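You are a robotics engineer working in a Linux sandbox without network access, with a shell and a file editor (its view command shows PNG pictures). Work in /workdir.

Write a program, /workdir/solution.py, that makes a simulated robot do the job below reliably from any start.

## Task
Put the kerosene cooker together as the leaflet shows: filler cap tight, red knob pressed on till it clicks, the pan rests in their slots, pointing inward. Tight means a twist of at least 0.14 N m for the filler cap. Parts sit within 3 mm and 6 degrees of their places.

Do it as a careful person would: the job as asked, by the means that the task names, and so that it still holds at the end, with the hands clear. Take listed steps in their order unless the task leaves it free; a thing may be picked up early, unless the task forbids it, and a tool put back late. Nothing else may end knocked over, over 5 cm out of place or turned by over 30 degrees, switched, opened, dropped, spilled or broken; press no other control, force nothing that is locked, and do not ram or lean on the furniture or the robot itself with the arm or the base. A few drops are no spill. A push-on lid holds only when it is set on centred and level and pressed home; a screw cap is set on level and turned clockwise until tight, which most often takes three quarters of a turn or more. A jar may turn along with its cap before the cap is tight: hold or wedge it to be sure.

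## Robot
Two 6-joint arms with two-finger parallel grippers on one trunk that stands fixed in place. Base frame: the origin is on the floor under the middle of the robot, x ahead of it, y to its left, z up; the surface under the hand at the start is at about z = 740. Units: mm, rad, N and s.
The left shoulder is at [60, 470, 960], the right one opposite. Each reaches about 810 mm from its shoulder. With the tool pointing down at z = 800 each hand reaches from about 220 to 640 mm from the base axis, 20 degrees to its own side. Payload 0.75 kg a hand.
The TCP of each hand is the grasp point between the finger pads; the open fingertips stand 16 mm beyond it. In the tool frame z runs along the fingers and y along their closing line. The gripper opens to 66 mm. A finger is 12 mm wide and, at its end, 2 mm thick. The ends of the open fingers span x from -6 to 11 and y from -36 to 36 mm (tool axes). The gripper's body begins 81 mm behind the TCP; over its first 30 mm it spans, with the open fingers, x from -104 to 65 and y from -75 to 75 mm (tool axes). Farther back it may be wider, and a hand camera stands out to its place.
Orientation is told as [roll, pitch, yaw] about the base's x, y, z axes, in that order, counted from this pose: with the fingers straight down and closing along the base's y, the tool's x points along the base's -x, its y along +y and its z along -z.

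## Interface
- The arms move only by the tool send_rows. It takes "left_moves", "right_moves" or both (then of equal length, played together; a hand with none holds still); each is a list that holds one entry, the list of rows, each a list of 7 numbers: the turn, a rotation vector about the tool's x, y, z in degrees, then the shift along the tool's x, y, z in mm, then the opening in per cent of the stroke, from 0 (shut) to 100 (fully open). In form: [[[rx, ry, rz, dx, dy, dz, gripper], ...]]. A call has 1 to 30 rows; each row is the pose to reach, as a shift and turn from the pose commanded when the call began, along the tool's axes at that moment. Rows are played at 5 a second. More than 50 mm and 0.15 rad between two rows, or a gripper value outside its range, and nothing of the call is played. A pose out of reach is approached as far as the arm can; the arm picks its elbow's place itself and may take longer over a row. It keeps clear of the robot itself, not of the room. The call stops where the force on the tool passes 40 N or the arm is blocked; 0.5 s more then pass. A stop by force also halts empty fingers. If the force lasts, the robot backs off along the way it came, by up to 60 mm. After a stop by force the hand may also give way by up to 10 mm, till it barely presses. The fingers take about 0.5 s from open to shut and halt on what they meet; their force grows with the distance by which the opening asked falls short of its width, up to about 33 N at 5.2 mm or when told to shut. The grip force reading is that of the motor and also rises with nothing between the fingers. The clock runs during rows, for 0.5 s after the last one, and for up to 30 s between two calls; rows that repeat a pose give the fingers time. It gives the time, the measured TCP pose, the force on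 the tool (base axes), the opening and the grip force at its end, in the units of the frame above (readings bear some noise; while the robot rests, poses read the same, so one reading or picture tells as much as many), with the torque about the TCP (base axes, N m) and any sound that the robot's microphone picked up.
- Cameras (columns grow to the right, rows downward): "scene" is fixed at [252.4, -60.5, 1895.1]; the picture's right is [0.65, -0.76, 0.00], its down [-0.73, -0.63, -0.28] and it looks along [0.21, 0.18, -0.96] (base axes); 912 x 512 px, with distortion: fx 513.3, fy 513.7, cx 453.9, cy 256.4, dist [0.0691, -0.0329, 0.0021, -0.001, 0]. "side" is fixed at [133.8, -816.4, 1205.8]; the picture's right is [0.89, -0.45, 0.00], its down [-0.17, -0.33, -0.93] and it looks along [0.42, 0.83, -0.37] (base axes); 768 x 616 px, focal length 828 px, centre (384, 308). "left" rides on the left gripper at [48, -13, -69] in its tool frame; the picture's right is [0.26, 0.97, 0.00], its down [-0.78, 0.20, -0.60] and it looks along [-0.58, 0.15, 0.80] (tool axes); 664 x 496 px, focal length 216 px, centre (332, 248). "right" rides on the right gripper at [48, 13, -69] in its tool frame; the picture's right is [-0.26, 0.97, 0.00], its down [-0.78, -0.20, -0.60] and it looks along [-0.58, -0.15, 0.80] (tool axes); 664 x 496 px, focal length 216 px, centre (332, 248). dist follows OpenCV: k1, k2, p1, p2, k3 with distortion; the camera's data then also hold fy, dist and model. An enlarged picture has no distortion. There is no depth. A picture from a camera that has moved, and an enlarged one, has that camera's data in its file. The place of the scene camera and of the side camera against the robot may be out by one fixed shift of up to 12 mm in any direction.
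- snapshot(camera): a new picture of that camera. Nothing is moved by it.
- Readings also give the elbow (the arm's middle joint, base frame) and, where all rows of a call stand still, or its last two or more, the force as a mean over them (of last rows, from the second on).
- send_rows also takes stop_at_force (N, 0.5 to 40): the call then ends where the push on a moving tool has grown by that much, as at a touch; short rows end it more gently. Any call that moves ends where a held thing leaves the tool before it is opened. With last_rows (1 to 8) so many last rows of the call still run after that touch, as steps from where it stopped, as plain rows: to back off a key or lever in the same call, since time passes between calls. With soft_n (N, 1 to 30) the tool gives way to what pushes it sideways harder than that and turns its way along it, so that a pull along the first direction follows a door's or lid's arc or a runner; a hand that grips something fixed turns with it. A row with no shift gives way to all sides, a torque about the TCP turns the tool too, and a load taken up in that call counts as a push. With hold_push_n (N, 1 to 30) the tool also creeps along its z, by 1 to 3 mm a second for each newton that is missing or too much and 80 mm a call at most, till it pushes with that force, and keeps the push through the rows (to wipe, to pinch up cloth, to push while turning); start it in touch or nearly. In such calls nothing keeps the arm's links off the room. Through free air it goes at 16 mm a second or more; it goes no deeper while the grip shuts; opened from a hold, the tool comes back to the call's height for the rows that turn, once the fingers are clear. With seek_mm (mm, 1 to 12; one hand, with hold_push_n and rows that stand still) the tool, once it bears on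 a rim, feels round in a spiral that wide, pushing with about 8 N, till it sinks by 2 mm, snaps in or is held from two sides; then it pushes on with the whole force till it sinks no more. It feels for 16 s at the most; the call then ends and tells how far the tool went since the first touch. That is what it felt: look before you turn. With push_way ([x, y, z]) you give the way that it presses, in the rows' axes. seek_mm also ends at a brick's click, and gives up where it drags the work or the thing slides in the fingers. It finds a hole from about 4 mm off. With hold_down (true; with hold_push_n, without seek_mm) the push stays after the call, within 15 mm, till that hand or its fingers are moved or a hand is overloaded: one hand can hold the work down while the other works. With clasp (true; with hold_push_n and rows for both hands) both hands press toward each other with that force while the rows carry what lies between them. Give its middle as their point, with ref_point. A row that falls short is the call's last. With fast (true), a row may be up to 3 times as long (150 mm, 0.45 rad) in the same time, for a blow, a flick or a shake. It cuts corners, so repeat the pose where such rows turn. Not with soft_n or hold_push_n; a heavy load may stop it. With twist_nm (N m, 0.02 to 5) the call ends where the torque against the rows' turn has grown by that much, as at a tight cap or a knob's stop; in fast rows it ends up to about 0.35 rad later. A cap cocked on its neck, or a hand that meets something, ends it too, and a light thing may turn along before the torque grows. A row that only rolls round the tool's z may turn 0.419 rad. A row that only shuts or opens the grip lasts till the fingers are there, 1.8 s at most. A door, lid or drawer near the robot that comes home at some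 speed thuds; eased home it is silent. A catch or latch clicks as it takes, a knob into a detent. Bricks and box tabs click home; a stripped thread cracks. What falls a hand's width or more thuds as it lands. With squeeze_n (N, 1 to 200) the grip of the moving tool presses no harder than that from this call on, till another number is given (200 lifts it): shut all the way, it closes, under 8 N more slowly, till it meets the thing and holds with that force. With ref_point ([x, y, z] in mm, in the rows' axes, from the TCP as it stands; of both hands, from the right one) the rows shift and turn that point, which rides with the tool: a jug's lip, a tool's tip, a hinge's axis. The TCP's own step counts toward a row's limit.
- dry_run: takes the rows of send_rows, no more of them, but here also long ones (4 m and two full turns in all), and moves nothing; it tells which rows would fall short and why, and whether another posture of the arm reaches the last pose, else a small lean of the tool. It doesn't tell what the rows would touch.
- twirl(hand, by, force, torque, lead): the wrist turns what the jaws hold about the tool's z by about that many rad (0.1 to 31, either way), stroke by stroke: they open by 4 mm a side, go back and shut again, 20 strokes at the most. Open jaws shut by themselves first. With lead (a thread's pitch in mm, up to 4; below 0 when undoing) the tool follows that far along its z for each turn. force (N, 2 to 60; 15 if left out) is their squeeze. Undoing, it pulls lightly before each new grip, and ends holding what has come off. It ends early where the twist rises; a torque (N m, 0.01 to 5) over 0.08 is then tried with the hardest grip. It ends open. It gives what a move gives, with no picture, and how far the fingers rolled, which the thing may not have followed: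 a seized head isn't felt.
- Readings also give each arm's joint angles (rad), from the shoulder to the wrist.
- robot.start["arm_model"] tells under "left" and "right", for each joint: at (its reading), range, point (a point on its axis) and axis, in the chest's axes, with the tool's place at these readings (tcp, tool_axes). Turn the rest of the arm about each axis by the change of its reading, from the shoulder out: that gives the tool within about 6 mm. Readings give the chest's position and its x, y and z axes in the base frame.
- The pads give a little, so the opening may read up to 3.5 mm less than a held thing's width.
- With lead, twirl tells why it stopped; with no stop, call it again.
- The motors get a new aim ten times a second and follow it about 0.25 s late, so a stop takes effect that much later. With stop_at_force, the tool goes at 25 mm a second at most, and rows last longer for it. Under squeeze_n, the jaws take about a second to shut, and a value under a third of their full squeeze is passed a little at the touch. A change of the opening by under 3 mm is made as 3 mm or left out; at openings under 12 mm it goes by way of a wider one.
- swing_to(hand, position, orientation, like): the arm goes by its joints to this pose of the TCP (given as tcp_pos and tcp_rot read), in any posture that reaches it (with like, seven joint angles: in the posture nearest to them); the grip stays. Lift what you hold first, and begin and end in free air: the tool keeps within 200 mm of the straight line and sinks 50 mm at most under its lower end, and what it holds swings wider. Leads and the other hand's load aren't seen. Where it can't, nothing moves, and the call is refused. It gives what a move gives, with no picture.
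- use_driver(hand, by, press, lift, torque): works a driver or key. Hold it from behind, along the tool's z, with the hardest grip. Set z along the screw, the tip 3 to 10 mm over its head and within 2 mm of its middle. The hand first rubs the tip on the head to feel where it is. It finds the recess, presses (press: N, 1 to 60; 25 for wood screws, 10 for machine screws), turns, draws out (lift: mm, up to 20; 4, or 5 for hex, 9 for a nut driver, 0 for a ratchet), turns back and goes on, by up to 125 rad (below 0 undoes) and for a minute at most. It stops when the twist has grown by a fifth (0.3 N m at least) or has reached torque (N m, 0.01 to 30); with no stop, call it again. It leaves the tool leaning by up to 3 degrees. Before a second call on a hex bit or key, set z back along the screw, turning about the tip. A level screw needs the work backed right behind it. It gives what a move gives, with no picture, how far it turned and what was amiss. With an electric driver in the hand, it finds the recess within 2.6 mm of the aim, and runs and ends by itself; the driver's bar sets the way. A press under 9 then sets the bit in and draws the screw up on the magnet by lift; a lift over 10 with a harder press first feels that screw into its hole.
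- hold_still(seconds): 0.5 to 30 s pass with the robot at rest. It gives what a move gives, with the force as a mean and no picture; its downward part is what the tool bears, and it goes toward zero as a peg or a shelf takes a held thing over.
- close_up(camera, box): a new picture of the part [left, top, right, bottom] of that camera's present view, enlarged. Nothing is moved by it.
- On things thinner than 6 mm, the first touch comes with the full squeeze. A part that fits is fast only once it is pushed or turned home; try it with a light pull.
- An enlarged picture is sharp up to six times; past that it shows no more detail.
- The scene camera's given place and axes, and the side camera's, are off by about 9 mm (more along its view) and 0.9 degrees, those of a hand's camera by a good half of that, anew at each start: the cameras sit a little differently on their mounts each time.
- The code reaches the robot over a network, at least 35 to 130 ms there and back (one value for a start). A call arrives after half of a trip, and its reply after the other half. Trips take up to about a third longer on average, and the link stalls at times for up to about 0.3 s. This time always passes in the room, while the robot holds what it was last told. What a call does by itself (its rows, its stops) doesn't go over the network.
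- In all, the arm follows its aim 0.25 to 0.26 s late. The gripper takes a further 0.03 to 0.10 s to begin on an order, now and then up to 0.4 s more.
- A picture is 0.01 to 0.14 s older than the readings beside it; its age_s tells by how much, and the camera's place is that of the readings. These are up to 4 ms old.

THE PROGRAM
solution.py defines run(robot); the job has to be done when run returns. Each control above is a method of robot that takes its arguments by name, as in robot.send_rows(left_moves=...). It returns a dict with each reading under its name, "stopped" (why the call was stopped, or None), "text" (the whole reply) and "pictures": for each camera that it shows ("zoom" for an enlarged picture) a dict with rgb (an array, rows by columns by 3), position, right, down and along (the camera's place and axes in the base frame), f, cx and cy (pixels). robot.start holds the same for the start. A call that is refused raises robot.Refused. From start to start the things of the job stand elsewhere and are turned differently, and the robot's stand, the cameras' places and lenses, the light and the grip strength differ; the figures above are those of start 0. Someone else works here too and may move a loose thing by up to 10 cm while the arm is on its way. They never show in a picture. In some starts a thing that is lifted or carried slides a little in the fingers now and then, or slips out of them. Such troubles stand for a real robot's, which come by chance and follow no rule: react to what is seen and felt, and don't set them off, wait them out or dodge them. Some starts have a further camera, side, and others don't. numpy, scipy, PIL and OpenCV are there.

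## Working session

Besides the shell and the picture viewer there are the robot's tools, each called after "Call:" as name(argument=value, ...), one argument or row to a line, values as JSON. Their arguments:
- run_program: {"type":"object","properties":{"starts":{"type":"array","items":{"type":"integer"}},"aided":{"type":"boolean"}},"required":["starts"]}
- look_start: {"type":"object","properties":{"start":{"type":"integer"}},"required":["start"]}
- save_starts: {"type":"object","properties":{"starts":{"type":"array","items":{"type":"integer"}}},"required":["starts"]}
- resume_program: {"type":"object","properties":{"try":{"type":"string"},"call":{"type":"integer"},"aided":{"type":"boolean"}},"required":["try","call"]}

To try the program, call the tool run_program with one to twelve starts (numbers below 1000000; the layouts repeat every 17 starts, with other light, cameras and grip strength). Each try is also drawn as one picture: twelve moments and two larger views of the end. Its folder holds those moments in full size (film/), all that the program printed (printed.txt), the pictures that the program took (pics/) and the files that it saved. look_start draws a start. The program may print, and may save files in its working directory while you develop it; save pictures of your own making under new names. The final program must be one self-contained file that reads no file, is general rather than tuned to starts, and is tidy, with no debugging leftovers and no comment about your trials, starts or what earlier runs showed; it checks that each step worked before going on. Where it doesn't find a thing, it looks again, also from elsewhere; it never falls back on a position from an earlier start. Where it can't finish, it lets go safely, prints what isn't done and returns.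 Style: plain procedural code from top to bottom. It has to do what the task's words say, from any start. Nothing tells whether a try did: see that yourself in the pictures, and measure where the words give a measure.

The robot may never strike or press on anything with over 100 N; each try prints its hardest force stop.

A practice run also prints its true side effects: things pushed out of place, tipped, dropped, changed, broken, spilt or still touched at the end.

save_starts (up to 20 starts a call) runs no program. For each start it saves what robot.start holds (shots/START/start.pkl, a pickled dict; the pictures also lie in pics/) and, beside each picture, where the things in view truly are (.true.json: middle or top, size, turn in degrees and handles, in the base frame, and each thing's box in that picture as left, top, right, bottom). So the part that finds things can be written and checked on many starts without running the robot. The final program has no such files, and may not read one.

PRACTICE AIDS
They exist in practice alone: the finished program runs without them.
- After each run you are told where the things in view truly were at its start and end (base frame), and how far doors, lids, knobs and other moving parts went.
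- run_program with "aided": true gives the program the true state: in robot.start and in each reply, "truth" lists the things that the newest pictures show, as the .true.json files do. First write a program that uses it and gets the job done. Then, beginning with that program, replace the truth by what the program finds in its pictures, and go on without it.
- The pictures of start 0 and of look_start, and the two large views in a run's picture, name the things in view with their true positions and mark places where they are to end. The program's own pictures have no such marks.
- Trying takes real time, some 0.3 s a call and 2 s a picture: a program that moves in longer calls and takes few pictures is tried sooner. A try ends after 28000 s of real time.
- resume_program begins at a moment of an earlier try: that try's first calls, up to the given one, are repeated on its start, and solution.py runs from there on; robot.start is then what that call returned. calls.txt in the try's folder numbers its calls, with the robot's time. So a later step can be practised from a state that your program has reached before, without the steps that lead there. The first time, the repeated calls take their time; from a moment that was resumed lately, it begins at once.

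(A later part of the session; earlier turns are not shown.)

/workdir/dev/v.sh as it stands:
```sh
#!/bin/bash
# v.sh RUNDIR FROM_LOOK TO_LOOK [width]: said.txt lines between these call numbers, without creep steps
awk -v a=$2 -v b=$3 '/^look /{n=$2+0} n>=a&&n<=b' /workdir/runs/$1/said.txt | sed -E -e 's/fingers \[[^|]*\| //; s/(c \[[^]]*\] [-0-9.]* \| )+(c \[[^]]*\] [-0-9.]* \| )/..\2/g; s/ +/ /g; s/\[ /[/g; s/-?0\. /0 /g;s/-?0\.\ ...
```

```bash
cd /workdir; cat src/g_plan.py
```

```text
# ---------------------------------------------------------------- room to move

def box_points(outline, half_width, pitch=15):
    """Points on the faces of a prism, from its outline in the tool's x and z."""
    ring = np.vstack([np.linspace(a, b, int(norm(np.subtract(a, b)) / pitch) + 1, endpoint=False)
                      for a, b in zip(outline, outline[1:] + outline[:1])])
    return np.array([(x, y, z) for x, z in ring for y in np.linspace(-half_width, half_width, int(2 * half_width / pitch) + 2)])


HAND_POINTS = np.vstack([
    box_points(oblong(-22, 22, -100, -70), 76), box_points(oblong(22, 36, -101, -94), 60),
    box_points(oblong(-26, 24, -215, -100), 24, 20), box_points(oblong(43, 67, -94, -70), 25),
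    box_points([(-104, -100), (-26, -112), (-26, -148), (-114, -126)], 31)])
FINGER_POINTS = np.array([(x, y, z) for z, x0, x1, y1 in ((16, -2.4, 7.5, 1.7), (4, -6, 10, 6.6), (-10, -11, 13, 12.4),
                                                           (-25, -15, 16, 18.5), (-44, -23, 31, 28), (-60, -23, 30, 28))
                          for x in (x0, (x0 + x1) / 2, x1) for y in (y1 / 6, y1)])
COLUMNS = {kind: [(0, 0, FOOTPRINTS[kind], 2 * SHAPES[kind]["middle"][2])] for kind in SHAPES}
COLUMNS["ring"] = [(0, 0, 97, 13)]
COLUMNS["rest"] = [(x, 0, 7, 35) for x in np.linspace(-26, 26, 6)]
COLUMNS["tank"] = [(0, 0, 117, 48), (0, 0, 52, 90), (*NECK, 13, 82), (*PIN, 4, 74), (*PIN, 14, 61), (118, 0, 10, 61)] + [
    (95 * np.cos(a), 95 * np.sin(a), 11, 177) for a in np.radians(POSTS)]


def columns_of(things):
    """Upright columns that cover the things: x, y, radius and the height of the top."""
    columns = [(*moved(thing["pose"], (x, y, 0))[:2], radius, thing["pose"][2, 3] + top + radius * np.sin(lean(thing["pose"])))
               for thing in things for x, y, radius, top in COLUMNS[thing["kind"]]]
    return np.reshape(columns, (-1, 4))


def clearance(arm, tools, opening, columns, carried=np.zeros((0, 3))):
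    """For a stack of tool poses, how far hand, forearm and carried points stay from columns, table, leaflet and stand."""
    fingers = np.vstack([(FINGER_POINTS + (0, opening / 2, 0)) * (1, side, 1) for side in (-1, 1)])
    points = np.vstack([fingers, carried, HAND_POINTS]) @ tools[:, :3, :3].transpose(0, 2, 1) + tools[:, None, :3, 3]
    wrists = tools[:, :3, 3] - arm["links"][2] * tools[:, :3, 2]
    back = unit(arm["shoulder"] - wrists)
    forearm = [wrists + along * back + aside * np.cross(back, UP) - (0, 0, 35 - along / 8)
               for along in range(0, 280, 20) for aside in (-30, -10, 10, 30)]
    x, y, z = np.concatenate([points, np.stack(forearm, 1)], 1).T
    room = np.minimum(off_leaflet(x, y, z), np.maximum(x - 185, z - 845))
    room[len(fingers):] = np.minimum(room, z - TABLE)[len(fingers):]
    for middle_x, middle_y, radius, top in columns:
        room = np.minimum(room, np.maximum(np.hypot(x - middle_x, y - middle_y) - radius, z - top))
    return room.min(0)


def lifted(arm, pose, height):
    """The pose raised by so much, and leaning toward the shoulder or away from it as little as the joints ask."""
    axis, leans = unit(np.cross(pose[:3, 3] - arm["shoulder"], UP)), np.radians(np.arange(-60, 61, 2))
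    poses = np.tile(shift(z=height) @ pose, (len(leans), 1, 1))
    poses[:, :3, :3] = rotation(np.outer(leans, axis)) @ pose[:3, :3]
    joints = true_joints(arm, poses)
    return poses[np.argmin(abs(joints - np.clip(joints, LOWEST, HIGHEST))[:, 1:5].sum(1) + 0.05 * abs(leans))]


def slid_by(thing):
    """How far a held part has sunk in the fingers."""
    return moved(inv(thing["grip"]), PADS)[2] - HOLDS[thing["kind"]][0][2]


def travel(job, arm, goal, opening=None, watchful=False):
    """Go up, across above everything, and down to the goal, with a new opening from the top on.

    If watchful, a part that has slid on the way up is not taken across.
    """
    start, columns = tool_pose(arm), columns_of(standing(job))
    carried = moved(arm["holds"]["grip"], SHAPES[arm["holds"]["kind"]]["corners"][::3]) if arm["holds"] else np.zeros((0, 3))
    for height in np.arange(max(start[2, 3], goal[2, 3]), 1200, 15):
        first, last = [true_joints(arm, lifted(arm, pose, height - pose[2, 3])) for pose in (start, goal)]
        count = int(abs((last - first) * (16, 12, 12, 8, 8, 8)).max()) + 2
        across = [shift(*arm["errors"][18:21]) @ chain(arm, joints)[6] for joints in np.linspace(first, last, count)]
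        fine = np.array([pose for a, b in zip(across, across[1:]) for pose in [a] + between(a, b, 15)])
        if clearance(arm, fine, max(arm["opening"], opening or 0), columns, carried).min() > 28:
            break
    up, down = [[lifted(arm, pose, rise) for rise in np.arange(height - pose[2, 3], 0, -25)[1:]] + [lifted(arm, pose, 0)]
                for pose in (start, goal)]
    for leg in np.array_split([lifted(arm, start, 0)] * (not up[1:]) + up[-2::-1], 2 if watchful and up[2:] else 1):
        drive(job, arm, [reading_for(arm, pose) for pose in leg])
        if watchful:
            look(job, arm)
            say("slid %.1f" % slid_by(arm["holds"]))  # DEBUG
            if slid_by(arm["holds"]) > 4:
                raise Trouble(f"the {arm['holds']['name']} slides in the fingers")
    arm["opening"] = opening or arm["opening"]
    drive(job, arm, [reading_for(arm, pose) for pose in across + down])


def park(job, arm):
    """Take the arm out of the other's way and out of the scene camera's view."""
    side = np.sign(arm["shoulder"][1])
    goal = shift(300, 660 * side, 1070) @ spin(0.67 * side) @ spin(np.pi, (0, 1, 0))
    if norm(tool_pose(arm)[:3, 3] - goal[:3, 3]) > 60:
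        travel(job, arm, goal)


def park_arms(job, but=None):
    for arm in job["arms"].values():
        if arm is not but:
            park(job, arm)


def nearest_arm(job, place):
    return min(job["arms"].values(), key=lambda arm: norm(arm["shoulder"] - place))


def viewpoint(job, arm, thing, turn, least=90):
    """The lowest pose of the tool, turned aside by so much, from which its camera has a free view of a thing."""
    middle = moved(thing["pose"], SHAPES[thing["kind"]]["middle"])
    beside = shift(*middle) @ spin(np.angle(flat(middle - arm["shoulder"])) + turn) @ shift(-35) @ spin(np.pi, (0, 1, 0))
    for height in range(least, 270, 20):
        tool = lifted(arm, beside, height)
        view = arm["mount"] @ inv(tool)
        sight = moved(view, [middle])
        if (cast(bodies_of(standing(job, but=[thing]), view), unit(sight))[0][0] > norm(sight)
                and clearance(arm, tool[None], 66, columns_of(standing(job)))[0] > 25):
            break
    return tool


def guesses_for(thing):
    """The ways in which a part may lie where it was found: kind, pose, and how loosely that holds. The ring may lean on something."""
    if thing["kind"] == "ring":
        return [("ring", thing["pose"], spread(4, 6))]
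    return [(kind, thing["pose"] @ spin(np.radians(angle)), spread((0, 0, 12 * (kind in OBLONG)), (7, 7, 1.5)))
            for kind in thing["may be"] for angle in range(0, 360, 30 if kind in OBLONG else 360)]


def inspect(job, thing):
    """Where it is in doubt how a part lies on the table, look from two sides; the guess that explains most edges wins."""
    if thing["seat"] is not None or not thing["in doubt"]:
        return
    arm, guesses, gains, fits = nearest_arm(job, thing["pose"][:3, 3]), guesses_for(thing), 0, []
    park_arms(job, but=arm)
    for turn in (-0.75, 0.75):
        travel(job, arm, viewpoint(job, arm, thing, turn, 170 if thing["kind"] == "ring" else 90), 66)
        picture, view = look(job, arm, doubtful=[thing]), view_of(arm)
        others = finger_bodies(arm) + bodies_of(standing(job, but=[thing]), view)
        fits.append([fit(picture, [(SHAPES[kind], view @ pose)], others, view @ pose, prior) for kind, pose, prior in guesses])
        gains += np.array([result["length"].sum() * (result["score"] - 0.4) for result in fits[-1]])
    kind, pose, _ = guesses[gains.argmax()]
    best = max((results[gains.argmax()] for results in fits), key=lambda result: result["score"] * result["length"].sum())
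    say("\nINSPECT", thing["name"], kind, "%.2f" % best["score"], best["step"] * (57, 57, 57, 1, 1, 1), "lean %.0f" % np.degrees(lean(pose @ pose_of(best["step"]))), [(guesses[i][0], int(i), round(gains[i])) for i in np.argsort(-gains)[:4]])  # DEBUG
    if best["score"] < 0.37:
        job["false finds"].append(pose[:2, 3])
        thing["pose"] = None
        raise Trouble(f"the {thing['name']} is not where it seemed to be")
    thing["kind"], thing["may be"], thing["in doubt"] = kind, [kind], False
    thing["pose"] = pose @ pose_of(best["step"] * (1, 1, 1, 1, 1, kind == "ring"))


def survey(job):
    """Find anew every thing that is in no hand, with the scene camera."""
    park_arms(job)
    picture = enlarged_picture(job, "scene", job["scene"])
    known = [(thing, thing["pose"]) for thing in standing(job) if thing["kind"] != "tank" and thing["seat"] is None]
    tank = job["things"]["tank"]["pose"]
    for thing in job["things"].values():
        thing["pose"] = None
    find_top(job, picture)
    find_tank(job, picture, tank)
    for thing, pose in known:
        if judge(job, picture, model_of(job, thing), pose, spread((0, 0, 1), (2, 2, 0)))[0] > 0.25:
            thing["pose"] = pose
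    for thing in missing_parts(job) if job["scene"] is not None else ():
        suspect(thing)
        if thing["kind"] == "ring":
            find_fallen_ring(job, picture)
    find_missing(job, picture, tank)
    job["scene"] = picture["view"]


def search_from_above(job):
    """Sweep the table with the hand cameras till every thing is found, and the fingers have shown well against it."""
    for arm in job["arms"].values():
        side = np.sign(arm["shoulder"][1])
        for x, y, yaw in ((400, 380, 0.2), (290, 330, 0.3), (450, 170, 0.5), (260, 100, 0.6)):
            lacking = missing_parts(job) or job["things"]["tank"]["pose"] is None
            if lacking or arm["fitted"] < WELL_FITTED:
                travel(job, arm, shift(x, side * y, 1000) @ spin(-side * yaw) @ spin(np.pi, (0, 1, 0)), 44)
                look(job, arm)
            if lacking:
                find_missing(job, dict(enlarged_picture(job, arm["hand"], view_of(arm)), fingers=finger_bodies(arm)))
        park(job, arm)


# ---------------------------------------------------------------- choosing grips and routes
# For each kind: the point between the pads in the part's frame, the width there, and the opening to come and go with.

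HOLDS = {"cap": ((0, 0, 11), 34, 50), "knob": ((0, 0, 14), 22, 38), "narrow sleeve": ((0, 0, 55), 40, 58),
         "spreader": ((0, 0, 18.5), 13, 32), "wide sleeve": ((0, 0, 51), 58, 66), "drum": ((0, 46.6, 64), 3, 17),
         "ring": ((0, 70, 7.5), 48, 64), "rest": ((6, 0, 22), 10, 40), "tank": ((95, 0, 135), 17.6, 40),
         "lying cap": ((2, 0, 17), 34, 50), "upturned cap": ((0, 0, 10.5), 34, 50), "lying knob": ((2, 0, 10.5), 21, 38),
         "upturned knob": ((0, 0, 11), 21, 38), "lying narrow sleeve": ((15, 0, 20), 40, 58), "lying wide sleeve": ((14, 0, 29), 58, 66),
         "lying drum": ((29, 46.4, 44), 3, 20), "upended rest": ((2, 0, 25), 10, 34), "left-side rest": ((-9, 0, 9), 35, 52),
         "right-side rest": ((-9, 0, 9), 35, 52)}

# For each kind: its seat on what bears it, and the heights above that seat at which it meets something on its way in.
SEATS = {"cap": shift(*NECK, 72), "knob": shift(*PIN, 62), "narrow sleeve": shift(z=79), "spreader": shift(z=68),
         "wide sleeve": shift(z=79), "drum": shift(z=79), "ring": shift(z=165), "rest": shift(59, 0, 4)}
ENTRIES = {"cap": (10,), "knob": (12,), "narrow sleeve": (11,), "spreader": (7,), "wide sleeve": (92, 7), "drum": (92, 7),
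           "ring": (12,), "rest": (14,)}
MARGINS = np.array([0.1, 0.05, 0.05, 0.1, 0.1, 0.15])


def grip_at(kind, place, flip, tilt):
    """The tool's pose in the part's frame: at a place round it, turned, and tilted about the closing line."""
    pads = (1.2, 0, 11) if kind == "cap" else PADS
    return spin(place) @ shift(*HOLDS[kind][0]) @ spin(flip) @ spin(np.pi + tilt, (0, 1, 0)) @ inv(shift(*pads))


def grips_for(kind):
    limit = {"ring": 24, "drum": 32, "tank": 40}.get(kind, 56 if kind in FALLEN else 48)
    tilts, places = np.radians(range(-limit, limit + 1, 8)), np.radians({"ring": range(0, 120, 10), "tank": POSTS}.get(kind, [0]))
    flips = (0, np.pi) if kind in (*NOT_ROUND, *FALLEN, "drum") else (0,)
    grips = np.array([grip_at(kind, place, flip, tilt) for place in places for flip in flips for tilt in tilts])
    return grips[grips[:, 0, 2] < -0.7] if kind == "lying drum" else grips


def same_poses(kind, pose):
    """The poses at which the part looks as it does at this one."""
    step = 120 if kind == "ring" else 15 if kind not in OBLONG else 180 if kind.endswith(("sleeve", "drum")) else 360
    return np.array([pose @ spin(np.radians(angle)) for angle in range(0, 360, step)])


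def starts_for(thing):
    """The poses in which a part may be taken, with their costs; a rest turns between the fingers when they close on it askew."""
    if thing["kind"] != "rest" or thing["seat"] is not None:
        return same_poses(thing["kind"], thing["pose"]), 0.0
    middle, skews = shift(*HOLDS["rest"][0]), np.radians([0, -15, 15, -30, 30, -42, 42])
    return np.array([thing["pose"] @ middle @ spin(skew) @ inv(middle) for skew in skews]), 4 * abs(skews)[:, None]


def seats_for(job, thing):
    """The poses at which the part may be put on."""
    things, kind, base = job["things"], thing["upright"], bearer_of(job, thing)["pose"]
    if kind == "cap":
        return base @ np.array([SEATS[kind], SEATS[kind] @ spin(np.pi)])
    if kind == "rest":
        slots = [base @ spin(angle) @ SEATS[kind] for angle in np.radians(SLOTS)]
        taken = [other["pose"] for other in things.values() if other["kind"] == kind and other["done"]]
        return np.array([slot for slot in slots if all(norm(slot - pose) > 30 for pose in taken)])
    return same_poses(kind, (things["narrow sleeve"]["pose"] if kind == "spreader" else base) @ SEATS[kind])


def rise_of(kind):
    """How far the hand has to rise from its grip till the fingertips are above the part."""
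    return 2 * SHAPES[kind]["middle"][2] - HOLDS[kind][0][2] + 7


def grip_costs(job, arm, thing, poses, grips, entry=0):
    """For each pose of a part and each grip, how awkward it is to work there; infinite where it cannot be done."""
    kind, tools = thing["kind"], (poses[:, None] @ grips).reshape(-1, 4, 4)
    joints = np.stack([true_joints(arm, shift(z=height) @ tools) for height in (0, max(rise_of(kind), entry) + 12)])
    joints[..., 5] -= arm["errors"][5]
    spare = np.minimum(joints - LOWEST, HIGHEST - joints).min(0)
    tilt = np.arccos(np.clip(-tools[:, 2, 2], -1, 1))
    costs = 2 * tilt + 0.1 * abs(joints[0, :, 5]) + 4 * np.maximum(0.4 - spare[:, 2], 0)
    margin = max(1 - 0.4 * job["caution"], 0.2) if thing["grip"] is None else -0.3
    costs[(spare < margin * MARGINS).any(1) | (tilt > (0.1 if entry and kind == "cap" else 1))] = np.inf
    fine, columns = np.flatnonzero(np.isfinite(costs)), columns_of(standing(job, but=with_mounted(job, thing)))
    for some in np.array_split(fine, len(fine) // 200 + 1) if len(fine) else ():
        room = clearance(arm, tools[some], HOLDS[kind][2], columns)
        costs[some] += np.where(room > 2 * margin, 10 / (abs(room) + 2), np.inf)
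    return costs.reshape(len(poses), len(grips))


def plan_move(job, thing, goals, entry=0, extra=0.0):
    """The cheapest way to take a part to one of the goals, which may have extra costs."""
    plans = []
    for arm in job["arms"].values():
        if thing["grip"] is None:
            grips, (starts, skewed) = grips_for(thing["kind"]), starts_for(thing)
            taking = grip_costs(job, arm, thing, starts, grips) + skewed
        else:
            grips, starts = inv(thing["grip"])[None], [None]
            taking = np.array([[0 if arm["holds"] is thing else np.inf]])
        usable = np.flatnonzero(np.isfinite(taking.min(0)))
        if len(usable) and len(goals):
            costs = taking.min(0)[usable] + grip_costs(job, arm, thing, goals, grips[usable], entry) + np.reshape(extra, (-1, 1))
            goal, grip = np.unravel_index(costs.argmin(), costs.shape)
            plans.append({"cost": costs.min(), "arm": arm, "start": starts[taking[:, usable[grip]].argmin()],
                          "grip": grips[usable[grip]], "goal": goals[goal]})
    return min(plans, key=lambda plan: plan["cost"], default={"cost": np.inf})


def slots_in_reach(job, ring):
    """Whether the pan rests can be put into a ring at this pose."""
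    slots = np.array([ring @ spin(angle) @ SEATS["rest"] for angle in np.radians(SLOTS)])
    costs = [grip_costs(job, arm, new_thing("rest"), slots, grips_for("rest"), ENTRIES["rest"][0]) for arm in job["arms"].values()]
    return np.isfinite(costs).any((0, 2)).all()


def free_spots(job, thing, avoid=()):
    """Poses on the table, twelve at each place, where the part is clear of all things and of the columns to avoid."""
    grid = table_grid()[32:-32:12, ::10].reshape(-1, 3)
    size, room = FOOTPRINTS[thing["kind"]], off_leaflet(*grid.T)
    for x, y, radius, _ in [*columns_of(standing(job, but=[thing])), *avoid]:
        room = np.minimum(room, norm(grid[:, :2] - (x, y), axis=1) - radius)
    near = np.min([norm(grid[:, :2] - arm["shoulder"][:2], axis=1) for arm in job["arms"].values()], 0) < 620
    places = grid[near & (room > size + 28) & (inside_top(job, grid) > max(size + 8, 45)), :2]
    return np.reshape([on_table(*place, yaw) for place in places for yaw in np.radians(range(0, 360, 30))], (-1, 4, 4))


def plan_hand_over(job, thing, goals, kind):
    """The cheapest way to set a part down, as it lies or turned into the given kind, where a hand can take it anew.

    That next grip is to serve for the goals, or else to slant enough for another quarter turn.
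    """
    then = thing if kind == thing["kind"] else dict(thing, kind=kind)
    spots = free_spots(job, then)
    grips, onward = grips_for(kind), np.full(len(spots), np.inf)
    for arm in job["arms"].values():
        leaving = (np.where(grips[:, 0, 2] < -0.6, 0, np.inf) if kind in FALLEN
                   else grip_costs(job, arm, then, goals, grips, ENTRIES[kind][0]).min(0))
        if then is not thing and kind not in FALLEN:
            leaving = np.minimum(leaving, 6)
        usable = np.isfinite(leaving)
        if usable.any() and len(spots):
            onward = np.minimum(onward, (grip_costs(job, arm, then, spots, grips[usable]) + leaving[usable]).min(1))
    if kind not in NOT_ROUND:
        onward = np.repeat(onward.reshape(-1, 12).min(1), 12)
    if then is not thing:
        spots = spots @ inv(SHAPES[thing["kind"]]["tip"])
    return plan_move(job, thing, spots[np.isfinite(onward)], extra=onward[np.isfinite(onward)])


def plan_aside(job, thing, place, distance, avoid=()):
    """The cheapest way to set a part down on a free spot at about this distance from a place."""
    spots = free_spots(job, thing, avoid)
    extra = abs(norm(spots[:, :2, 3] - place[:2], axis=1) - distance) / 80
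    near = extra < extra.min(initial=9) + 3
    return plan_move(job, thing, spots[near], extra=extra[near])


# ---------------------------------------------------------------- choosing where the tank is to stand
# Here places and directions on the table are complex numbers.

TRAIL = 190.0
EASY_REACH = {"cap": 520, "knob": 560, "ring": 530, "rest": 505}


def flat(point):
    return point[0] + 1j * point[1]


def stance_of(pose):
    return flat(pose[:, 3]), flat(pose[:, 0])


def towed(middle, facing, post, way):
    """Where the tank ends when the post at this angle is drawn along a straight way; it trails behind like a cart."""
    out = facing * np.exp(1j * post)
    off = np.angle(out * np.conj(way))
    turn = np.exp(1j * (2 * np.arctan(np.tan(off / 2) * np.exp(-abs(way) / TRAIL)) - off))
    return middle + way + HOLDS["tank"][0][0] * out * (1 - turn), facing * turn


def towed_pose(pose, post, way):
    middle, facing = towed(*stance_of(pose), post, way)
    return on_table(middle.real, middle.imag, np.angle(facing))


def strain(job, parts, middle, facing, caution):
    """How hard it is to put these parts on a tank that stands so; a drag counts about 1.

    With caution, the seats are to be nearer, and the tank is to leave more room round the first part.
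    """
    total = caution * (parts[0]["seat"] is None) * np.maximum(250 - abs(middle - flat(parts[0]["pose"][:, 3])), 0) / 60
    for thing in parts:
        kind, costs = thing["upright"], []
        seat = middle + facing * {"cap": flat(NECK), "knob": flat(PIN)}.get(kind, 0)
        for arm in job["arms"].values():
            shoulder = flat(arm["shoulder"])
            away = thing["pose"] is not None and abs(flat(thing["pose"][:, 3]) - shoulder) > (570 if kind == "cap" else 660)
            beyond = np.maximum(abs(seat - shoulder) - EASY_REACH.get(kind, 560) + 25 * caution, 0)
            handing = (20 if kind == "ring" else 2.5) * (1 + 2 * caution)
            costs.append((beyond / 35) ** 3 * (1 if kind in ("cap", "knob") else 0.4) + away * handing)
        total = total + np.min(costs, 0)
    return total


def drags_from(job, middle, facing, loose):
    """All drags from this stance: post, way, stance reached, cost, and which of the loose things are in the way."""
    post, off, length = [grid.ravel() for grid in np.meshgrid(np.radians(POSTS), np.radians(range(-120, 121, 20)), range(40, 290, 30))]
    way = length * facing * np.exp(1j * (post + off))
    middles, facings = towed(middle, facing, post, way * np.linspace(0, 1, 7)[:, None])
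    wrists = middles[::3] + facings[::3] * np.exp(1j * post) * np.reshape((95, 140, 185), (3, 1, 1))
    spans = np.array([abs(wrists - flat(arm["shoulder"])) for arm in job["arms"].values()])
    overhang = np.maximum(117 - inside_top(job, np.stack([middles[-1].real, middles[-1].imag], -1)), 0)
    fine = ((spans > 270) & (spans < 550)).all(2).any((0, 1)) & (overhang <= 35 * job["things"]["knob"]["done"]) & (middles[-1].real < 590)
    middles, facings, length = middles[:, fine, None], facings[:, fine, None], length[fine]
    spots, sizes = np.array([flat(thing["pose"][:, 3]) for thing in loose]), [FOOTPRINTS[thing["kind"]] for thing in loose]
    gaps = np.minimum(abs(middles - spots) - 117, abs(middles + facings * PIN[0] - spots) - 12) - sizes
    in_way = gaps[1:].min(0) < np.minimum(14 + length[:, None] / 15, gaps[0] - 1)
    costs = 0.7 + length / 300 + (off[fine] / 2) ** 2 + overhang[fine] / 12
    return post[fine], way[fine], middles[-1, :, 0], facings[-1, :, 0], costs, in_way


def grip_for_drag(job, post, way):
    """The arm and the grip on this post that serve best all along the way, and the poses that the tank passes."""
    tank = job["things"]["tank"]
    passed = np.array([towed_pose(tank["pose"], post, way * part) for part in np.linspace(0, 1, 9)])
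    grips = np.split(grips_for("tank"), 3)[np.argmin(abs(np.radians(POSTS) - post))]
    costs = np.array([grip_costs(job, arm, tank, passed[::4], grips).sum(0) for arm in job["arms"].values()])
    hand, grip = np.unravel_index(costs.argmin(), costs.shape)
    return {"cost": costs.min(), "arm": job["arms"][HANDS[hand]], "grip": grips[grip], "post": post, "way": way, "passed": passed}


def plan_drag(job, parts, caution):
    """The first of the drags that bring the tank within reach for these parts at the least cost; None where it is best left.

    The more drags there have been in a row, the more one has to gain.
    """
    tank = job["things"]["tank"]
    loose = standing(job, but=with_mounted(job, tank))
    tolls = np.array([thing["toll"] for thing in loose])
    queue, cheapest = [(0, 0, *stance_of(tank["pose"]), np.zeros(len(loose), bool), None)], {}
    best, best_drag, count = strain(job, parts, *stance_of(tank["pose"]), caution) - 0.6 - 0.15 * job["drags"] ** 2, None, 0
    while queue and queue[0][0] < best:
        cost, _, middle, facing, cleared, first = heappop(queue)
        total = cost + strain(job, parts, middle, facing, caution)
        if first and total < best and np.isfinite(grip_for_drag(job, *first[:2])["cost"]):
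            best, best_drag = total, first
        posts, ways, middles, facings, costs, in_way = drags_from(job, middle, facing, loose)
        costs = cost + costs + (in_way & ~cleared) @ tolls
        for i in np.flatnonzero(costs < best):
            cell = (middles[i].real // 30, middles[i].imag // 30, np.angle(facings[i]) // 0.3)
            if costs[i] < cheapest.get(cell, np.inf) - 0.1:
                cheapest[cell], count = costs[i], count + 1
                heappush(queue, (costs[i], count, middles[i], facings[i], cleared | in_way[i], first or (posts[i], ways[i], in_way[i])))
    say("\ndrag total %.1f" % best, count)  # DEBUG
    if best_drag is None:
        return None
    return dict(grip_for_drag(job, *best_drag[:2]), blockers=[thing for thing, hit in zip(loose, best_drag[2]) if hit])
```

```bash
cd /workdir; cat src/h_work.py; dev/v.sh 042_start108 815 960 260
```

```text
# ---------------------------------------------------------------- taking and setting down

def goal_of(arm, target, offset, height):
    """The tool's pose at which it, or the part that it holds, is at an offset from the target, and raised by the height."""
    pose = shift(z=height) @ (target["pose"] @ offset if target else offset)
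    return pose @ inv(arm["holds"]["grip"]) if arm["holds"] else pose


def working_point(arm):
    return arm["holds"]["grip"][:3, 3] if arm["holds"] else PADS


def align(job, arm, target, offset, height, mm):
    """Move, look and correct till the hand is that near to its goal."""
    for attempt in range(6):
        settle(job, arm, goal_of(arm, target, offset, height), 0.8 * mm, working_point(arm))
        look(job, arm, target)
        miss, angle = miss_of(arm, goal_of(arm, target, offset, height), working_point(arm))
        say("miss", miss, "%.1f" % np.degrees(angle))  # DEBUG
        if norm(miss * (1, 1, 0.5)) < mm * (1 + attempt / 4) and angle < 0.015 * (1 + mm):
            return
    raise Trouble(f"the {arm['hand']} hand does not come to its place")


def take(job, arm, thing, grip):
    """Close the fingers on a thing, with the tool at this pose in the thing's frame."""
    _, width, opening = HOLDS[thing["kind"]]
    aslant = thing["kind"] == "lying drum" or lean(thing["pose"]) > 0.1
    ready, rise = (grip @ shift(z=-30), 0) if aslant else (grip, rise_of(thing["kind"]) + 10)
    park_arms(job, but=arm)
    travel(job, arm, goal_of(arm, thing, ready, rise + 30), opening)
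    look(job, arm, thing)
    align(job, arm, thing, ready, rise, min((opening - width) / 4, 3))
    align(job, arm, thing, grip, 0, 1.6)
    set_opening(job, arm, 0)
    say("width", arm["width"])  # DEBUG
    if not holds_firmly(arm, thing):
        raise Trouble(f"the fingers missed the {thing['name']}")


def holds_firmly(arm, thing):
    width = HOLDS[thing["kind"]][1]
    return max(width - 5, 0.3) < arm["width"] < width + 4


def pick_up(job, thing, plan):
    arm, turn = plan["arm"], inv(thing["pose"]) @ plan["start"]
    take(job, arm, thing, turn @ plan["grip"])
    thing["planned"], thing["fitted"], thing["seat"], arm["holds"] = inv(plan["grip"]), 0, None, thing
    thing["grip"] = squared(inv(tool_pose(arm)) @ thing["pose"] @ turn, thing["planned"])
    glide(job, arm, shift(z=rise_of(thing["kind"]) + 10) @ tool_pose(arm), 8)
    look(job, arm)


def release(job, arm, opening, kind):
    """Open the fingers where they are, and rise above the kind of thing that they held."""
    drive(job, arm, [arm["joints"]])
    set_opening(job, arm, opening)
    glide(job, arm, lifted(arm, tool_pose(arm), rise_of(kind) + 12), 8)


def set_down(job, arm, spot, height):
    """Stand the held part on the table, feeling the way down from this height on."""
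    thing, kind = arm["holds"], arm["holds"]["kind"]
    travel(job, arm, goal_of(arm, None, spot, height + 30))
    look(job, arm)
    align(job, arm, None, spot, height, 4)
    creep(job, arm, goal_of(arm, None, spot, -2), working_point(arm), 4)
    pose, thing["grip"], arm["holds"] = tool_pose(arm) @ thing["grip"], None, None
    if lean(spot) > 1:
        pose, thing["kind"] = pose @ SHAPES[kind]["tip"], FALLEN[kind][0]
        suspect(thing)
    thing["pose"] = on_table(*pose[:2, 3], heading(pose))
    release(job, arm, HOLDS[kind][2], thing["kind"])
    look(job, arm, thing)


def move_part(job, thing, plan):
    """Take a part to another spot on the table; one that is still in the hand after a setback may hang lower than it seems."""
    if not np.isfinite(plan["cost"]):
        raise Trouble(f"there is no way to move the {thing['name']}")
    say("\n==== move", thing["name"], thing["kind"], plan["arm"]["hand"], plan["goal"][:2, 3], "%.1f" % plan["cost"], "lean %.0f" % np.degrees(lean(plan["goal"])), "tilt %.0f" % np.degrees(np.arccos(min(1, -plan["grip"][2, 2]))))  # DEBUG
    height = 12 if thing["grip"] is None else 34
    if thing["grip"] is None:
        pick_up(job, thing, plan)
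    set_down(job, plan["arm"], plan["goal"], height)


def drag_tank(job, drag):
    """Clear the way, then draw the tank along by a post, turning the hand as the tank turns."""
    tank, arm, grip = job["things"]["tank"], drag["arm"], drag["grip"]
    way = np.vstack([columns_of([dict(tank, pose=pose)]) for pose in drag["passed"]])
    for thing in drag["blockers"]:
        inspect(job, thing)
        plan = plan_aside(job, thing, nearest_arm(job, thing["pose"][:3, 3])["shoulder"], 430, way)
        if not np.isfinite(plan["cost"]):
            thing["toll"] += 6
            return
        move_part(job, thing, plan)
    say("\n==== drag", arm["hand"], np.round(drag["way"]), drag["passed"][-1][:2, 3])  # DEBUG
    take(job, arm, tank, grip)
    job["drags"] += 1
    goal, sag = flat(moved(drag["passed"][-1] @ grip, PADS)), arm["sag"]
    for _ in range(int(abs(drag["way"]) / 12) + 5):
        pads = flat(moved(tool_pose(arm), PADS))
        if abs(goal - pads) < 8 or abs(pads - flat(moved(tank["pose"] @ grip, PADS))) > 7:
            break
        step = (goal - pads) * min(20 / abs(goal - pads), 1)
        glide(job, arm, towed_pose(tank["pose"], drag["post"], step) @ grip, 8)
        put(job, tank, towed_pose(tank["pose"], drag["post"], flat(moved(tool_pose(arm), PADS)) - pads))
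        look(job, arm, tank)
        say("at", tank["pose"][:2, 3], "%.0f" % np.degrees(heading(tank["pose"])), step_of(inv(tank["pose"] @ grip) @ tool_pose(arm)) * (57, 57, 57, 1, 1, 1), arm["width"])  # DEBUG
    arm["sag"] = sag
    release(job, arm, HOLDS["tank"][2], "tank")
    look(job, arm, tank)


look 817 | grip 0.81 0.81 [-0.1 -0.1 0.1 0 0.1 0 ] | tank 8 0.45 1419 [0 0 0 -0.4 0 0.7] | ring 2 0.77 2712 [0.1 0 0.1 0.2 -0.7 -1.2] | 
above -0.3 [] | 
look 821 | tank 8 0.45 1166 [0 0 0 0.1 -0.3 -1.1] | ring 2 0.84 2747 [0.1 0 0.3 0.2 0.1 1.6] | measure 0.79 348 [-0.6 0.3 1. 0.2 0.3 0.4] | 
SEATED rest 2 1 [-0.6 0.3 1. 0.2 0.3 0.4] | 
CHECKPOINT 821 | 
look 824 | tank 10 0.55 1786 [-0.2 -0.4 -0.3 -1.8 0.2 -2. ] | 
look 827 | tank 10 0.66 420 [0.2 0.1 0 0.1 -0.2 -0.7] | 
INSPECT rest 3 rest 0.76 [0 0 -31.8 0.7 -0.1 -1.3] lean 0 [('rest', 1, 157), ('rest', 11, 157), ('rest', 0, 148), ('rest', 2, 105)] | 
CHECKPOINT 827 | 
CHECKPOINT 827 | 
==== move rest 3 rest left [480 390] 0.9 lean 0 tilt 0 | 
look 830 | tank 10 0.05 82 [0.1 0.2 0.1 2.3 -0.4 -0.2] | rest 3 1 0.63 338 [0 -0.1 -1. 0.1 -0.4 0.3] | 
look 832 | tank 10 0.00 0 [0 0 0 0 0 0] | rest 3 1 0.57 361 [0 -0.1 0 0.1 -0.3 0.1] | miss [-0.5 -1. -1. ] 0.1 | 
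look 834 | tank 10 0.00 0 [0 0 0 0 0 0] | rest 3 1 0.59 396 [0 0 0.1 -0.6 0.2 0.1] | miss [-0.2 -0.1 -1.4] 0.4 | width 9.0 | 
look 837 | grip 0.84 0.86 [-0.9 -0.4 -0.3 0.1 0.3 -0.1] | tank 10 0.00 0 [0 0 0 0 0 0] | 
look 840 | grip 0.75 0.88 [0.5 -1.1 0.5 -0.2 0.2 2. ] | tank 10 0.00 0 [0 0 0 0 0 0] | 
look 842 | grip 0.85 0.85 [0 0 0 0 0 0] | tank 10 0.00 0 [0 0 0 0 0 0] | miss [0.3 2.7 -0.8] 0.5 | ..c [-2.5 -0.1 -1.1] 8.9 | 
look 857 | tank 10 0.00 0 [0 0 0 0 0 0] | rest 3 1 0.66 362 [0 0 0.1 0.4 -0.6 0 ] | 
CHECKPOINT 857 | 
==== move rest 3 rest left [480 390] 0.3 lean 0 tilt 0 | 
look 860 | tank 10 0.00 0 [0 0 0 0 0 0] | rest 3 1 0.67 326 [0 0 -0.1 -0.2 0 -0.1] | 
look 862 | tank 10 0.00 0 [0 0 0 0 0 0] | rest 3 1 0.63 343 [0 0 0.1 0 -0.4 -0.1] | miss [0.2 0.5 -2. ] 0.2 | 
look 864 | tank 10 0.00 0 [0 0 0 0 0 0] | rest 3 1 0.76 399 [-0.2 -0.1 -0.3 0.2 0.2 -0.6] | miss [0 0.5 -1.3] 0.3 | width 9.0 | 
look 867 | grip 0.83 0.84 [-0.5 -1. 0.1 -0.3 0.5 0.9] | tank 10 0.00 0 [0 0 0 0 0 0] | 
look 870 | grip 0.84 0.85 [0 -0.1 0.1 0 0 0.1] | tank 10 0.00 0 [0 0 0 0 0 0] | 
look 872 | grip 0.83 0.83 [0.1 -0.1 0 0 0 0.1] | tank 10 0.00 0 [0 0 0 0 0 0] | miss [-0.5 -1.2 -1.4] 0.1 | ..c [-1.5 0.4 -1.2] 7.2 | 
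look 891 | tank 10 0.00 0 [0 0 0 0 0 0] | rest 3 1 0.65 365 [0 0 -0.2 0.9 -1.2 0.5] | 
CHECKPOINT 891 | 
==== move rest 3 rest left [480 390] 0.3 lean 0 tilt 0 | 
look 894 | tank 10 0.00 0 [0 0 0 0 0 0] | rest 3 1 0.68 328 [0 0 0 -0.3 0.1 0.1] | 
look 896 | tank 10 0.00 0 [0 0 0 0 0 0] | rest 3 1 0.67 344 [-0.1 0 0 0 0 0.1] | miss [0.3 -0.6 -3.1] 0.4 | 
look 898 | tank 10 0.00 0 [0 0 0 0 0 0] | rest 3 1 0.73 399 [-0.1 -0.1 -0.2 0.1 -0.1 -0.9] | miss [-0.9 -0.6 -0.5] 0.2 | width 9.0 | 
look 901 | grip 0.64 0.87 [0 -4.2 0.7 -0.6 0.3 5. ] | tank 10 0.00 0 [0 0 0 0 0 0] | 
look 904 | grip 0.86 0.86 [0 -0.2 0 0 0 0 ] | tank 10 0.00 0 [0 0 0 0 0 0] | 
look 906 | grip 0.84 0.84 [0 -0.1 0 0 0 0 ] | tank 10 0.00 0 [0 0 0 0 0 0] | miss [1. -1. 0.1] 0.3 | ..c [-1.8 -0.4 -2.8] 7.4 | 
look 919 | tank 10 0.00 0 [0 0 0 0 0 0] | rest 3 1 0.63 350 [0 0 -0.8 -0.3 -0.4 1.3] | 
CHECKPOINT 919 | 
==== move rest 3 rest left [480 390] 0.3 lean 0 tilt 0 | 
look 922 | tank 10 0.00 0 [0 0 0 0 0 0] | rest 3 1 0.69 336 [0 0 0 0.4 -0.4 -0.2] | 
look 924 | tank 10 0.00 0 [0 0 0 0 0 0] | rest 3 1 0.63 341 [0 0 0 -0.5 0.3 0.5] | miss [0 -1. -1.7] 0.2 | 
look 927 | tank 10 0.00 0 [0 0 0 0 0 0] | rest 3 1 0.74 400 [-0.1 -0.1 -0.1 0.4 -0.2 -1.2] | miss [-0.8 -0.1 0.9] 0.2 | width 9.0 | 
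look 930 | grip 0.86 0.85 [-0.4 -1.3 0.2 -0.2 0.5 0.8] | tank 10 0.00 0 [0 0 0 0 0 0] | 
look 933 | grip 0.84 0.84 [0 -0.1 0 0 0 0.1] | tank 10 0.00 0 [0 0 0 0 0 0] | 
look 935 | grip 0.83 0.83 [0.1 0 0 0 0 0 ] | tank 10 0.00 0 [0 0 0 0 0 0] | miss [-0.6 -0.1 -3. ] 0.3 | ..c [-1.8 0.1 -1.4] 6.6 | 
look 951 | tank 10 0.00 0 [0 0 0 0 0 0] | rest 3 1 0.67 361 [-0.1 0 -0.2 0.7 -0.9 0.3] | 
CHECKPOINT 951 | 
==== move rest 3 rest left [480 390] 0.3 lean 0 tilt 0 | 
look 954 | tank 10 0.00 0 [0 0 0 0 0 0] | rest 3 1 0.69 329 [0 0 0.1 0.2 0 0 ] | 
look 956 | tank 10 0.00 0 [0 0 0 0 0 0] | rest 3 1 0.65 344 [0 0 0.1 0 0.1 0 ] | miss [-0.5 1.1 -3.5] 0.6 | 
look 959 | tank 10 0.00 0 [0 0 0 0 0 0] | rest 3 1 0.79 398 [-0.1 -0.1 -0.2 -0.2 -0.1 -0.4] | miss [0.1 0.6 -0.5] 0.2 | width 9.0 | 
```

```bash
cd /workdir; cat dev/lab.py; cat dev/logger.py; cat tmp/sv.py
```

```text
import sys,glob,json,pickle,time,os
SRC='/workdir/src/'
for _f in sorted(glob.glob(SRC+'[a-y]_*.py')): exec(compile(open(_f).read(),_f,'exec'),globals())
np.set_printoptions(suppress=True,precision=2,linewidth=200)
def loadpic(f):
    c=json.load(open(f[:-4]+'.json')); c['rgb']=cv2.imread(f)[:,:,::-1].copy(); p=picture_of(c); p['rgb']=c['rgb']; p['file']=f; return p
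def loadrun(d):
    log=pickle.load(open(d+'/log.pkl','rb')); fs=sorted(f for f in glob.glob(d+'/pics/*.png') if not f.split('/')[-1].startswith('000')); fs.sort(key=lambda f:int(f.split('/')[-1].split('_')[0])); k=max(len(fs)-sum(len(e['pics']) for e in log),0)
    for e in log:
        for cam in e['pics']:
            e['file']=fs[k]; k+=1
    return log
def readT(r,h): return frame(Rotation.from_euler('xyz',r[h+'_tcp_rot']).as_matrix()@np.diag([-1.,1,-1]),r[h+'_tcp_pos'])
KINDS=[('tank','tank'),('cap','cap'),('knob','knob'),('narrow','narrow sleeve'),('spreader','spreader'),('wide','wide sleeve'),('drum','drum'),('ring','ring'),('rest','rest')]
def kind_of(name):
    for a,b in KINDS:
        if a in name: return b
def truthT(t):
    T=on_table(t['centre'][0],t['centre'][1],np.radians(t['yaw']))
    return T@shift(-14.5) if 'tank' in t['name'] else T
def draw(p,bodies,others=(),k=1,im=None,col=(0,255,255),gamma=.65):
    if im is None: im=cv2.resize(((rgb_of(p)[:,:,::-1]/255.)**gamma*255).astype(np.uint8),None,fx=k,fy=k,interpolation=cv2.INTER_CUBIC)
    m=edge_marks(p,bodies,others,1500)
    for u,c in zip(pixels(p,m['points']),m['contrast']): cv2.circle(im,(int((u[0]*k-.5)*16),int((u[1]*k-.5)*16)),10,col if norm(c)>.25 else (255,128,0),-1,cv2.LINE_AA,4)
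    return im
def truth_of(s):
    t=json.load(open(glob.glob(f'/workdir/shots/{s%17}/pics/*scene.true.json')[0])); t=t if isinstance(t,list) else t['things']
    return [(kind_of(x['name']),truthT(x)) for x in t if abs(x['centre'][1])<640 and kind_of(x['name']) and 'leaflet' not in x['name']]
def loadmosaic(d):
    m=pickle.load(open(d+'/mosaic.pkl','rb')); m['light']=tint_of(cv2.imread(d+'/mosaic.png')[:,:,::-1].astype(np.float32)/180); m['blurred']={}; m['shading']=1; m['view']=inv(m['pose']); m['fingers']=[]; sp=pixels(m,moved(m['view'],table_grid()[40:-40,15:-40])); m['white']=np.percentile(sample(m,sp,2)[in_view(m,sp)],60,axis=0); m['edges']=sharp_edges(m); return m
def rgb_of(p): L=p['light']; return np.clip((np.exp((L+L.mean(-1,keepdims=True))/2)-.1)*180,0,255)
def say(*a): pass
def remember(*a): pass
def new_job0(s=0):
    st=pickle.load(open(f'/workdir/shots/{s%17}/start.pkl','rb'))
    return {'scene':None,'caution':0,'drags':0,'false finds':[],'heard':'','arms':{h:new_arm(st,h) for h in HANDS},'things':{n:new_thing(n) for n in ('tank',)+PARTS}}
def true_job(s):
    job=new_job0(s); i=0
    for k,T in truth_of(s):
        if k=='rest': i+=1
        job['things'][k+' %d'%i if k=='rest' else k]['pose']=T
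    job['top']=ConvexHull([(240,-640),(900,-640),(900,640),(240,640)]).equations
    return job
class Replay:
    def __init__(s,d,n=0):
        s.log=loadrun(d); s.i=[i for i,e in enumerate(s.log) if e['name']=='snapshot' and e['args']['camera']=='scene'][n]
    def nxt(s,**k):
        e=s.log[s.i]; s.i+=1; c=list(e['pics'])[0]; return {'pictures':{c:dict(e['pics'][c],rgb=cv2.imread(e['file'])[:,:,::-1].copy())}}
    snapshot=close_up=nxt
def mosaic_of(d,n=0): return enlarged_picture({'robot':Replay(d,n)},'scene')
def scatter(sets,title='',size=(330,400)):
    W,H=size; im=np.full((H,W,3),255,np.uint8); X=np.concatenate([s[0] for s in sets]); Y=np.concatenate([s[1] for s in sets])
    if not len(X): return im
    x0,x1,y0,y1=X.min(),X.max()+1e-6,Y.min(),Y.max()+1e-6
    P=lambda x,y:(int(35+(x-x0)/(x1-x0)*(W-45)),int(H-20-(y-y0)/(y1-y0)*(H-40)))
    def ticks(a,b):
        st=10**np.floor(np.log10((b-a)/2.5)); st*=(1 if (b-a)/st<8 else 2 if (b-a)/st<14 else 5); return np.arange(np.ceil(a/st)*st,b,st)
    for t in ticks(x0,x1): cv2.line(im,P(t,y0),P(t,y1),(220,220,220)); cv2.putText(im,'%g'%round(t,4),(P(t,y0)[0]-10,H-5),0,.35,(0,0,0))
    for t in ticks(y0,y1): cv2.line(im,P(x0,t),P(x1,t),(220,220,220)); cv2.putText(im,'%g'%round(t,4),(2,P(x0,t)[1]+3),0,.35,(0,0,0))
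    for xs,ys,c in sets:
        for x,y in zip(xs,ys): cv2.circle(im,P(x,y),2,c,-1)
    cv2.putText(im,title,(40,14),0,.5,(0,0,0)); return im

VERB=False
import pickle, time
np.set_printoptions(suppress=True,precision=1,linewidth=250)
SAID=open('said.txt','w'); LOOKS={}
def say(*a): print(*a,end=' | ',file=SAID,flush=True)
def remember(job,arm,picture):
    v=view_of(arm); LOOKS[job['robot'].n]=dict(hand=arm['hand'],view=v,mount=arm['mount'],width=arm['width'],tool=tool_pose(arm),read=arm['read'],held=(arm['holds']['kind'],arm['holds']['grip']) if arm['holds'] else None,things=[(t['kind'],t['pose']) for t in standing(job)])
class Logged:
    def __init__(s,robot): s.robot=robot; s.start=robot.start if 'left' in robot.start['pictures'] and 'right' in robot.start['pictures'] else pickle.load(open('/workdir/shots/15/start.pkl','rb')); s.Refused=robot.Refused; s.log=[]; s.r=robot.start; s.truth=robot.start.get('truth'); s.tag=None; s.n=0; ROBOT.append(s)
    def __getattr__(s,name):
        def call(**k):
            r=getattr(s.robot,name)(**k); s.n+=1
            if 't' in r: s.r=r
            if r.get('truth'): s.truth=r['truth']
            for key in r:
                if 'sound' in key or 'heard' in key or 'micro' in key: say('SOUND',s.n,key,r[key])
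            if r.get('stopped'): say('STOP',s.n,r['stopped'])
            s.log.append(dict(n=s.n,name=name,tag=s.tag,args=k,reply={a:b for a,b in r.items() if a!='pictures'},pics={c:{a:b for a,b in p.items() if a!='rgb'} for c,p in r['pictures'].items()}))
            return r
        return call
    def save(s): pickle.dump(s.log,open('log.pkl','wb')); pickle.dump(LOOKS,open('looks.pkl','wb'))
def new_job(robot):
    return {'robot':robot,'scene':None,'heard':'','arms':{h:new_arm(robot.start,h) for h in HANDS},'things':{n:new_thing(n) for n in ('tank',)+PARTS}}
import copy,traceback
STATES={}
def checkpoint(job):
    STATES[job['robot'].n+job.get('base',0)]=copy.deepcopy({k:(v if k!='arms' else {h:dict(a) for h,a in v.items()}) for k,v in job.items() if k!='robot'}); pickle.dump(STATES,open('states.pkl','wb')); say('\nCHECKPOINT',job['robot'].n+job.get('base',0))
def resumed(robot,run,n):
    import glob
    job=pickle.load(open(glob.glob('/workdir/runs/'+run+'*/states.pkl')[0],'rb'))[n]; job['robot']=robot; job['base']=n; job.setdefault('heard',''); job.setdefault('drags',0); [take_reading(a,robot.robot.start) for a in job['arms'].values() if a['hand']+'_tcp_pos' in robot.robot.start]; return job
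def tr(robot,word): return [(t['centre'],t['yaw'],t['tilt'],t['foot_top_z']) for t in robot.truth or [] if word in t['name']]
def rep(r): say({k:v for k,v in r.items() if k not in('pictures','text','truth') and not k.startswith(('left','chest')) and 'joint' not in k and 'elbow' not in k})

TROUBLES=[0]
def debug_stop(job):
    TROUBLES[0]+=1; job['robot'].save(); return TROUBLES[0]>=MAXTROUBLES
VERB=False
_run=run
def run(robot):
    try: _run(robot)
    except Exception:
        say('\nTROUBLE CRASH',traceback.format_exc()[-300:].replace('\n',' ')); print(traceback.format_exc()); ROBOT[0].save()
ROBOT=[]
exec(open('/workdir/tmp/ring7.py').read().split("if __name__")[0])
VERB=True
say=lambda *a: print(*a)
_o=offers_for
def offers_for(job,picture,kind):
    global PIC; PIC=picture
    r=_o(job,picture,kind); print(kind,[('%.2f'%s,p[:2,3].round().tolist(),round(np.degrees(heading(p)))) for s,p,_ in r]); return r
run,n=sys.argv[1].split(':'); job=replay(run,int(n))
for t in job['things'].values():
    if t['name'] in sys.argv[2:]: t['pose']=None
survey(job)
tk=[x for x in job['robot'].truth if 'tank' in x['name']][0]; off=moved(job['things']['tank']['pose'],(14.5,0,89))-tk['centre']
for x in job['robot'].truth:
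    if any(w.split()[0] in x['name'] for w in sys.argv[2:]):
        c=np.array(x['centre'])+off; print(x['name'],c,x['yaw'],x['tilt']); u=pixels(PIC,moved(PIC['view'],c)).astype(int)
        im=np.uint8(255*(rgb_of(PIC)[:,:,::-1]/255)**.7); cv2.imwrite('/workdir/tmp/m.png',cv2.resize(im[max(u[1]-130,0):u[1]+130,max(u[0]-170,0):u[0]+170],None,fx=2.5,fy=2.5,interpolation=cv2.INTER_CUBIC))
```

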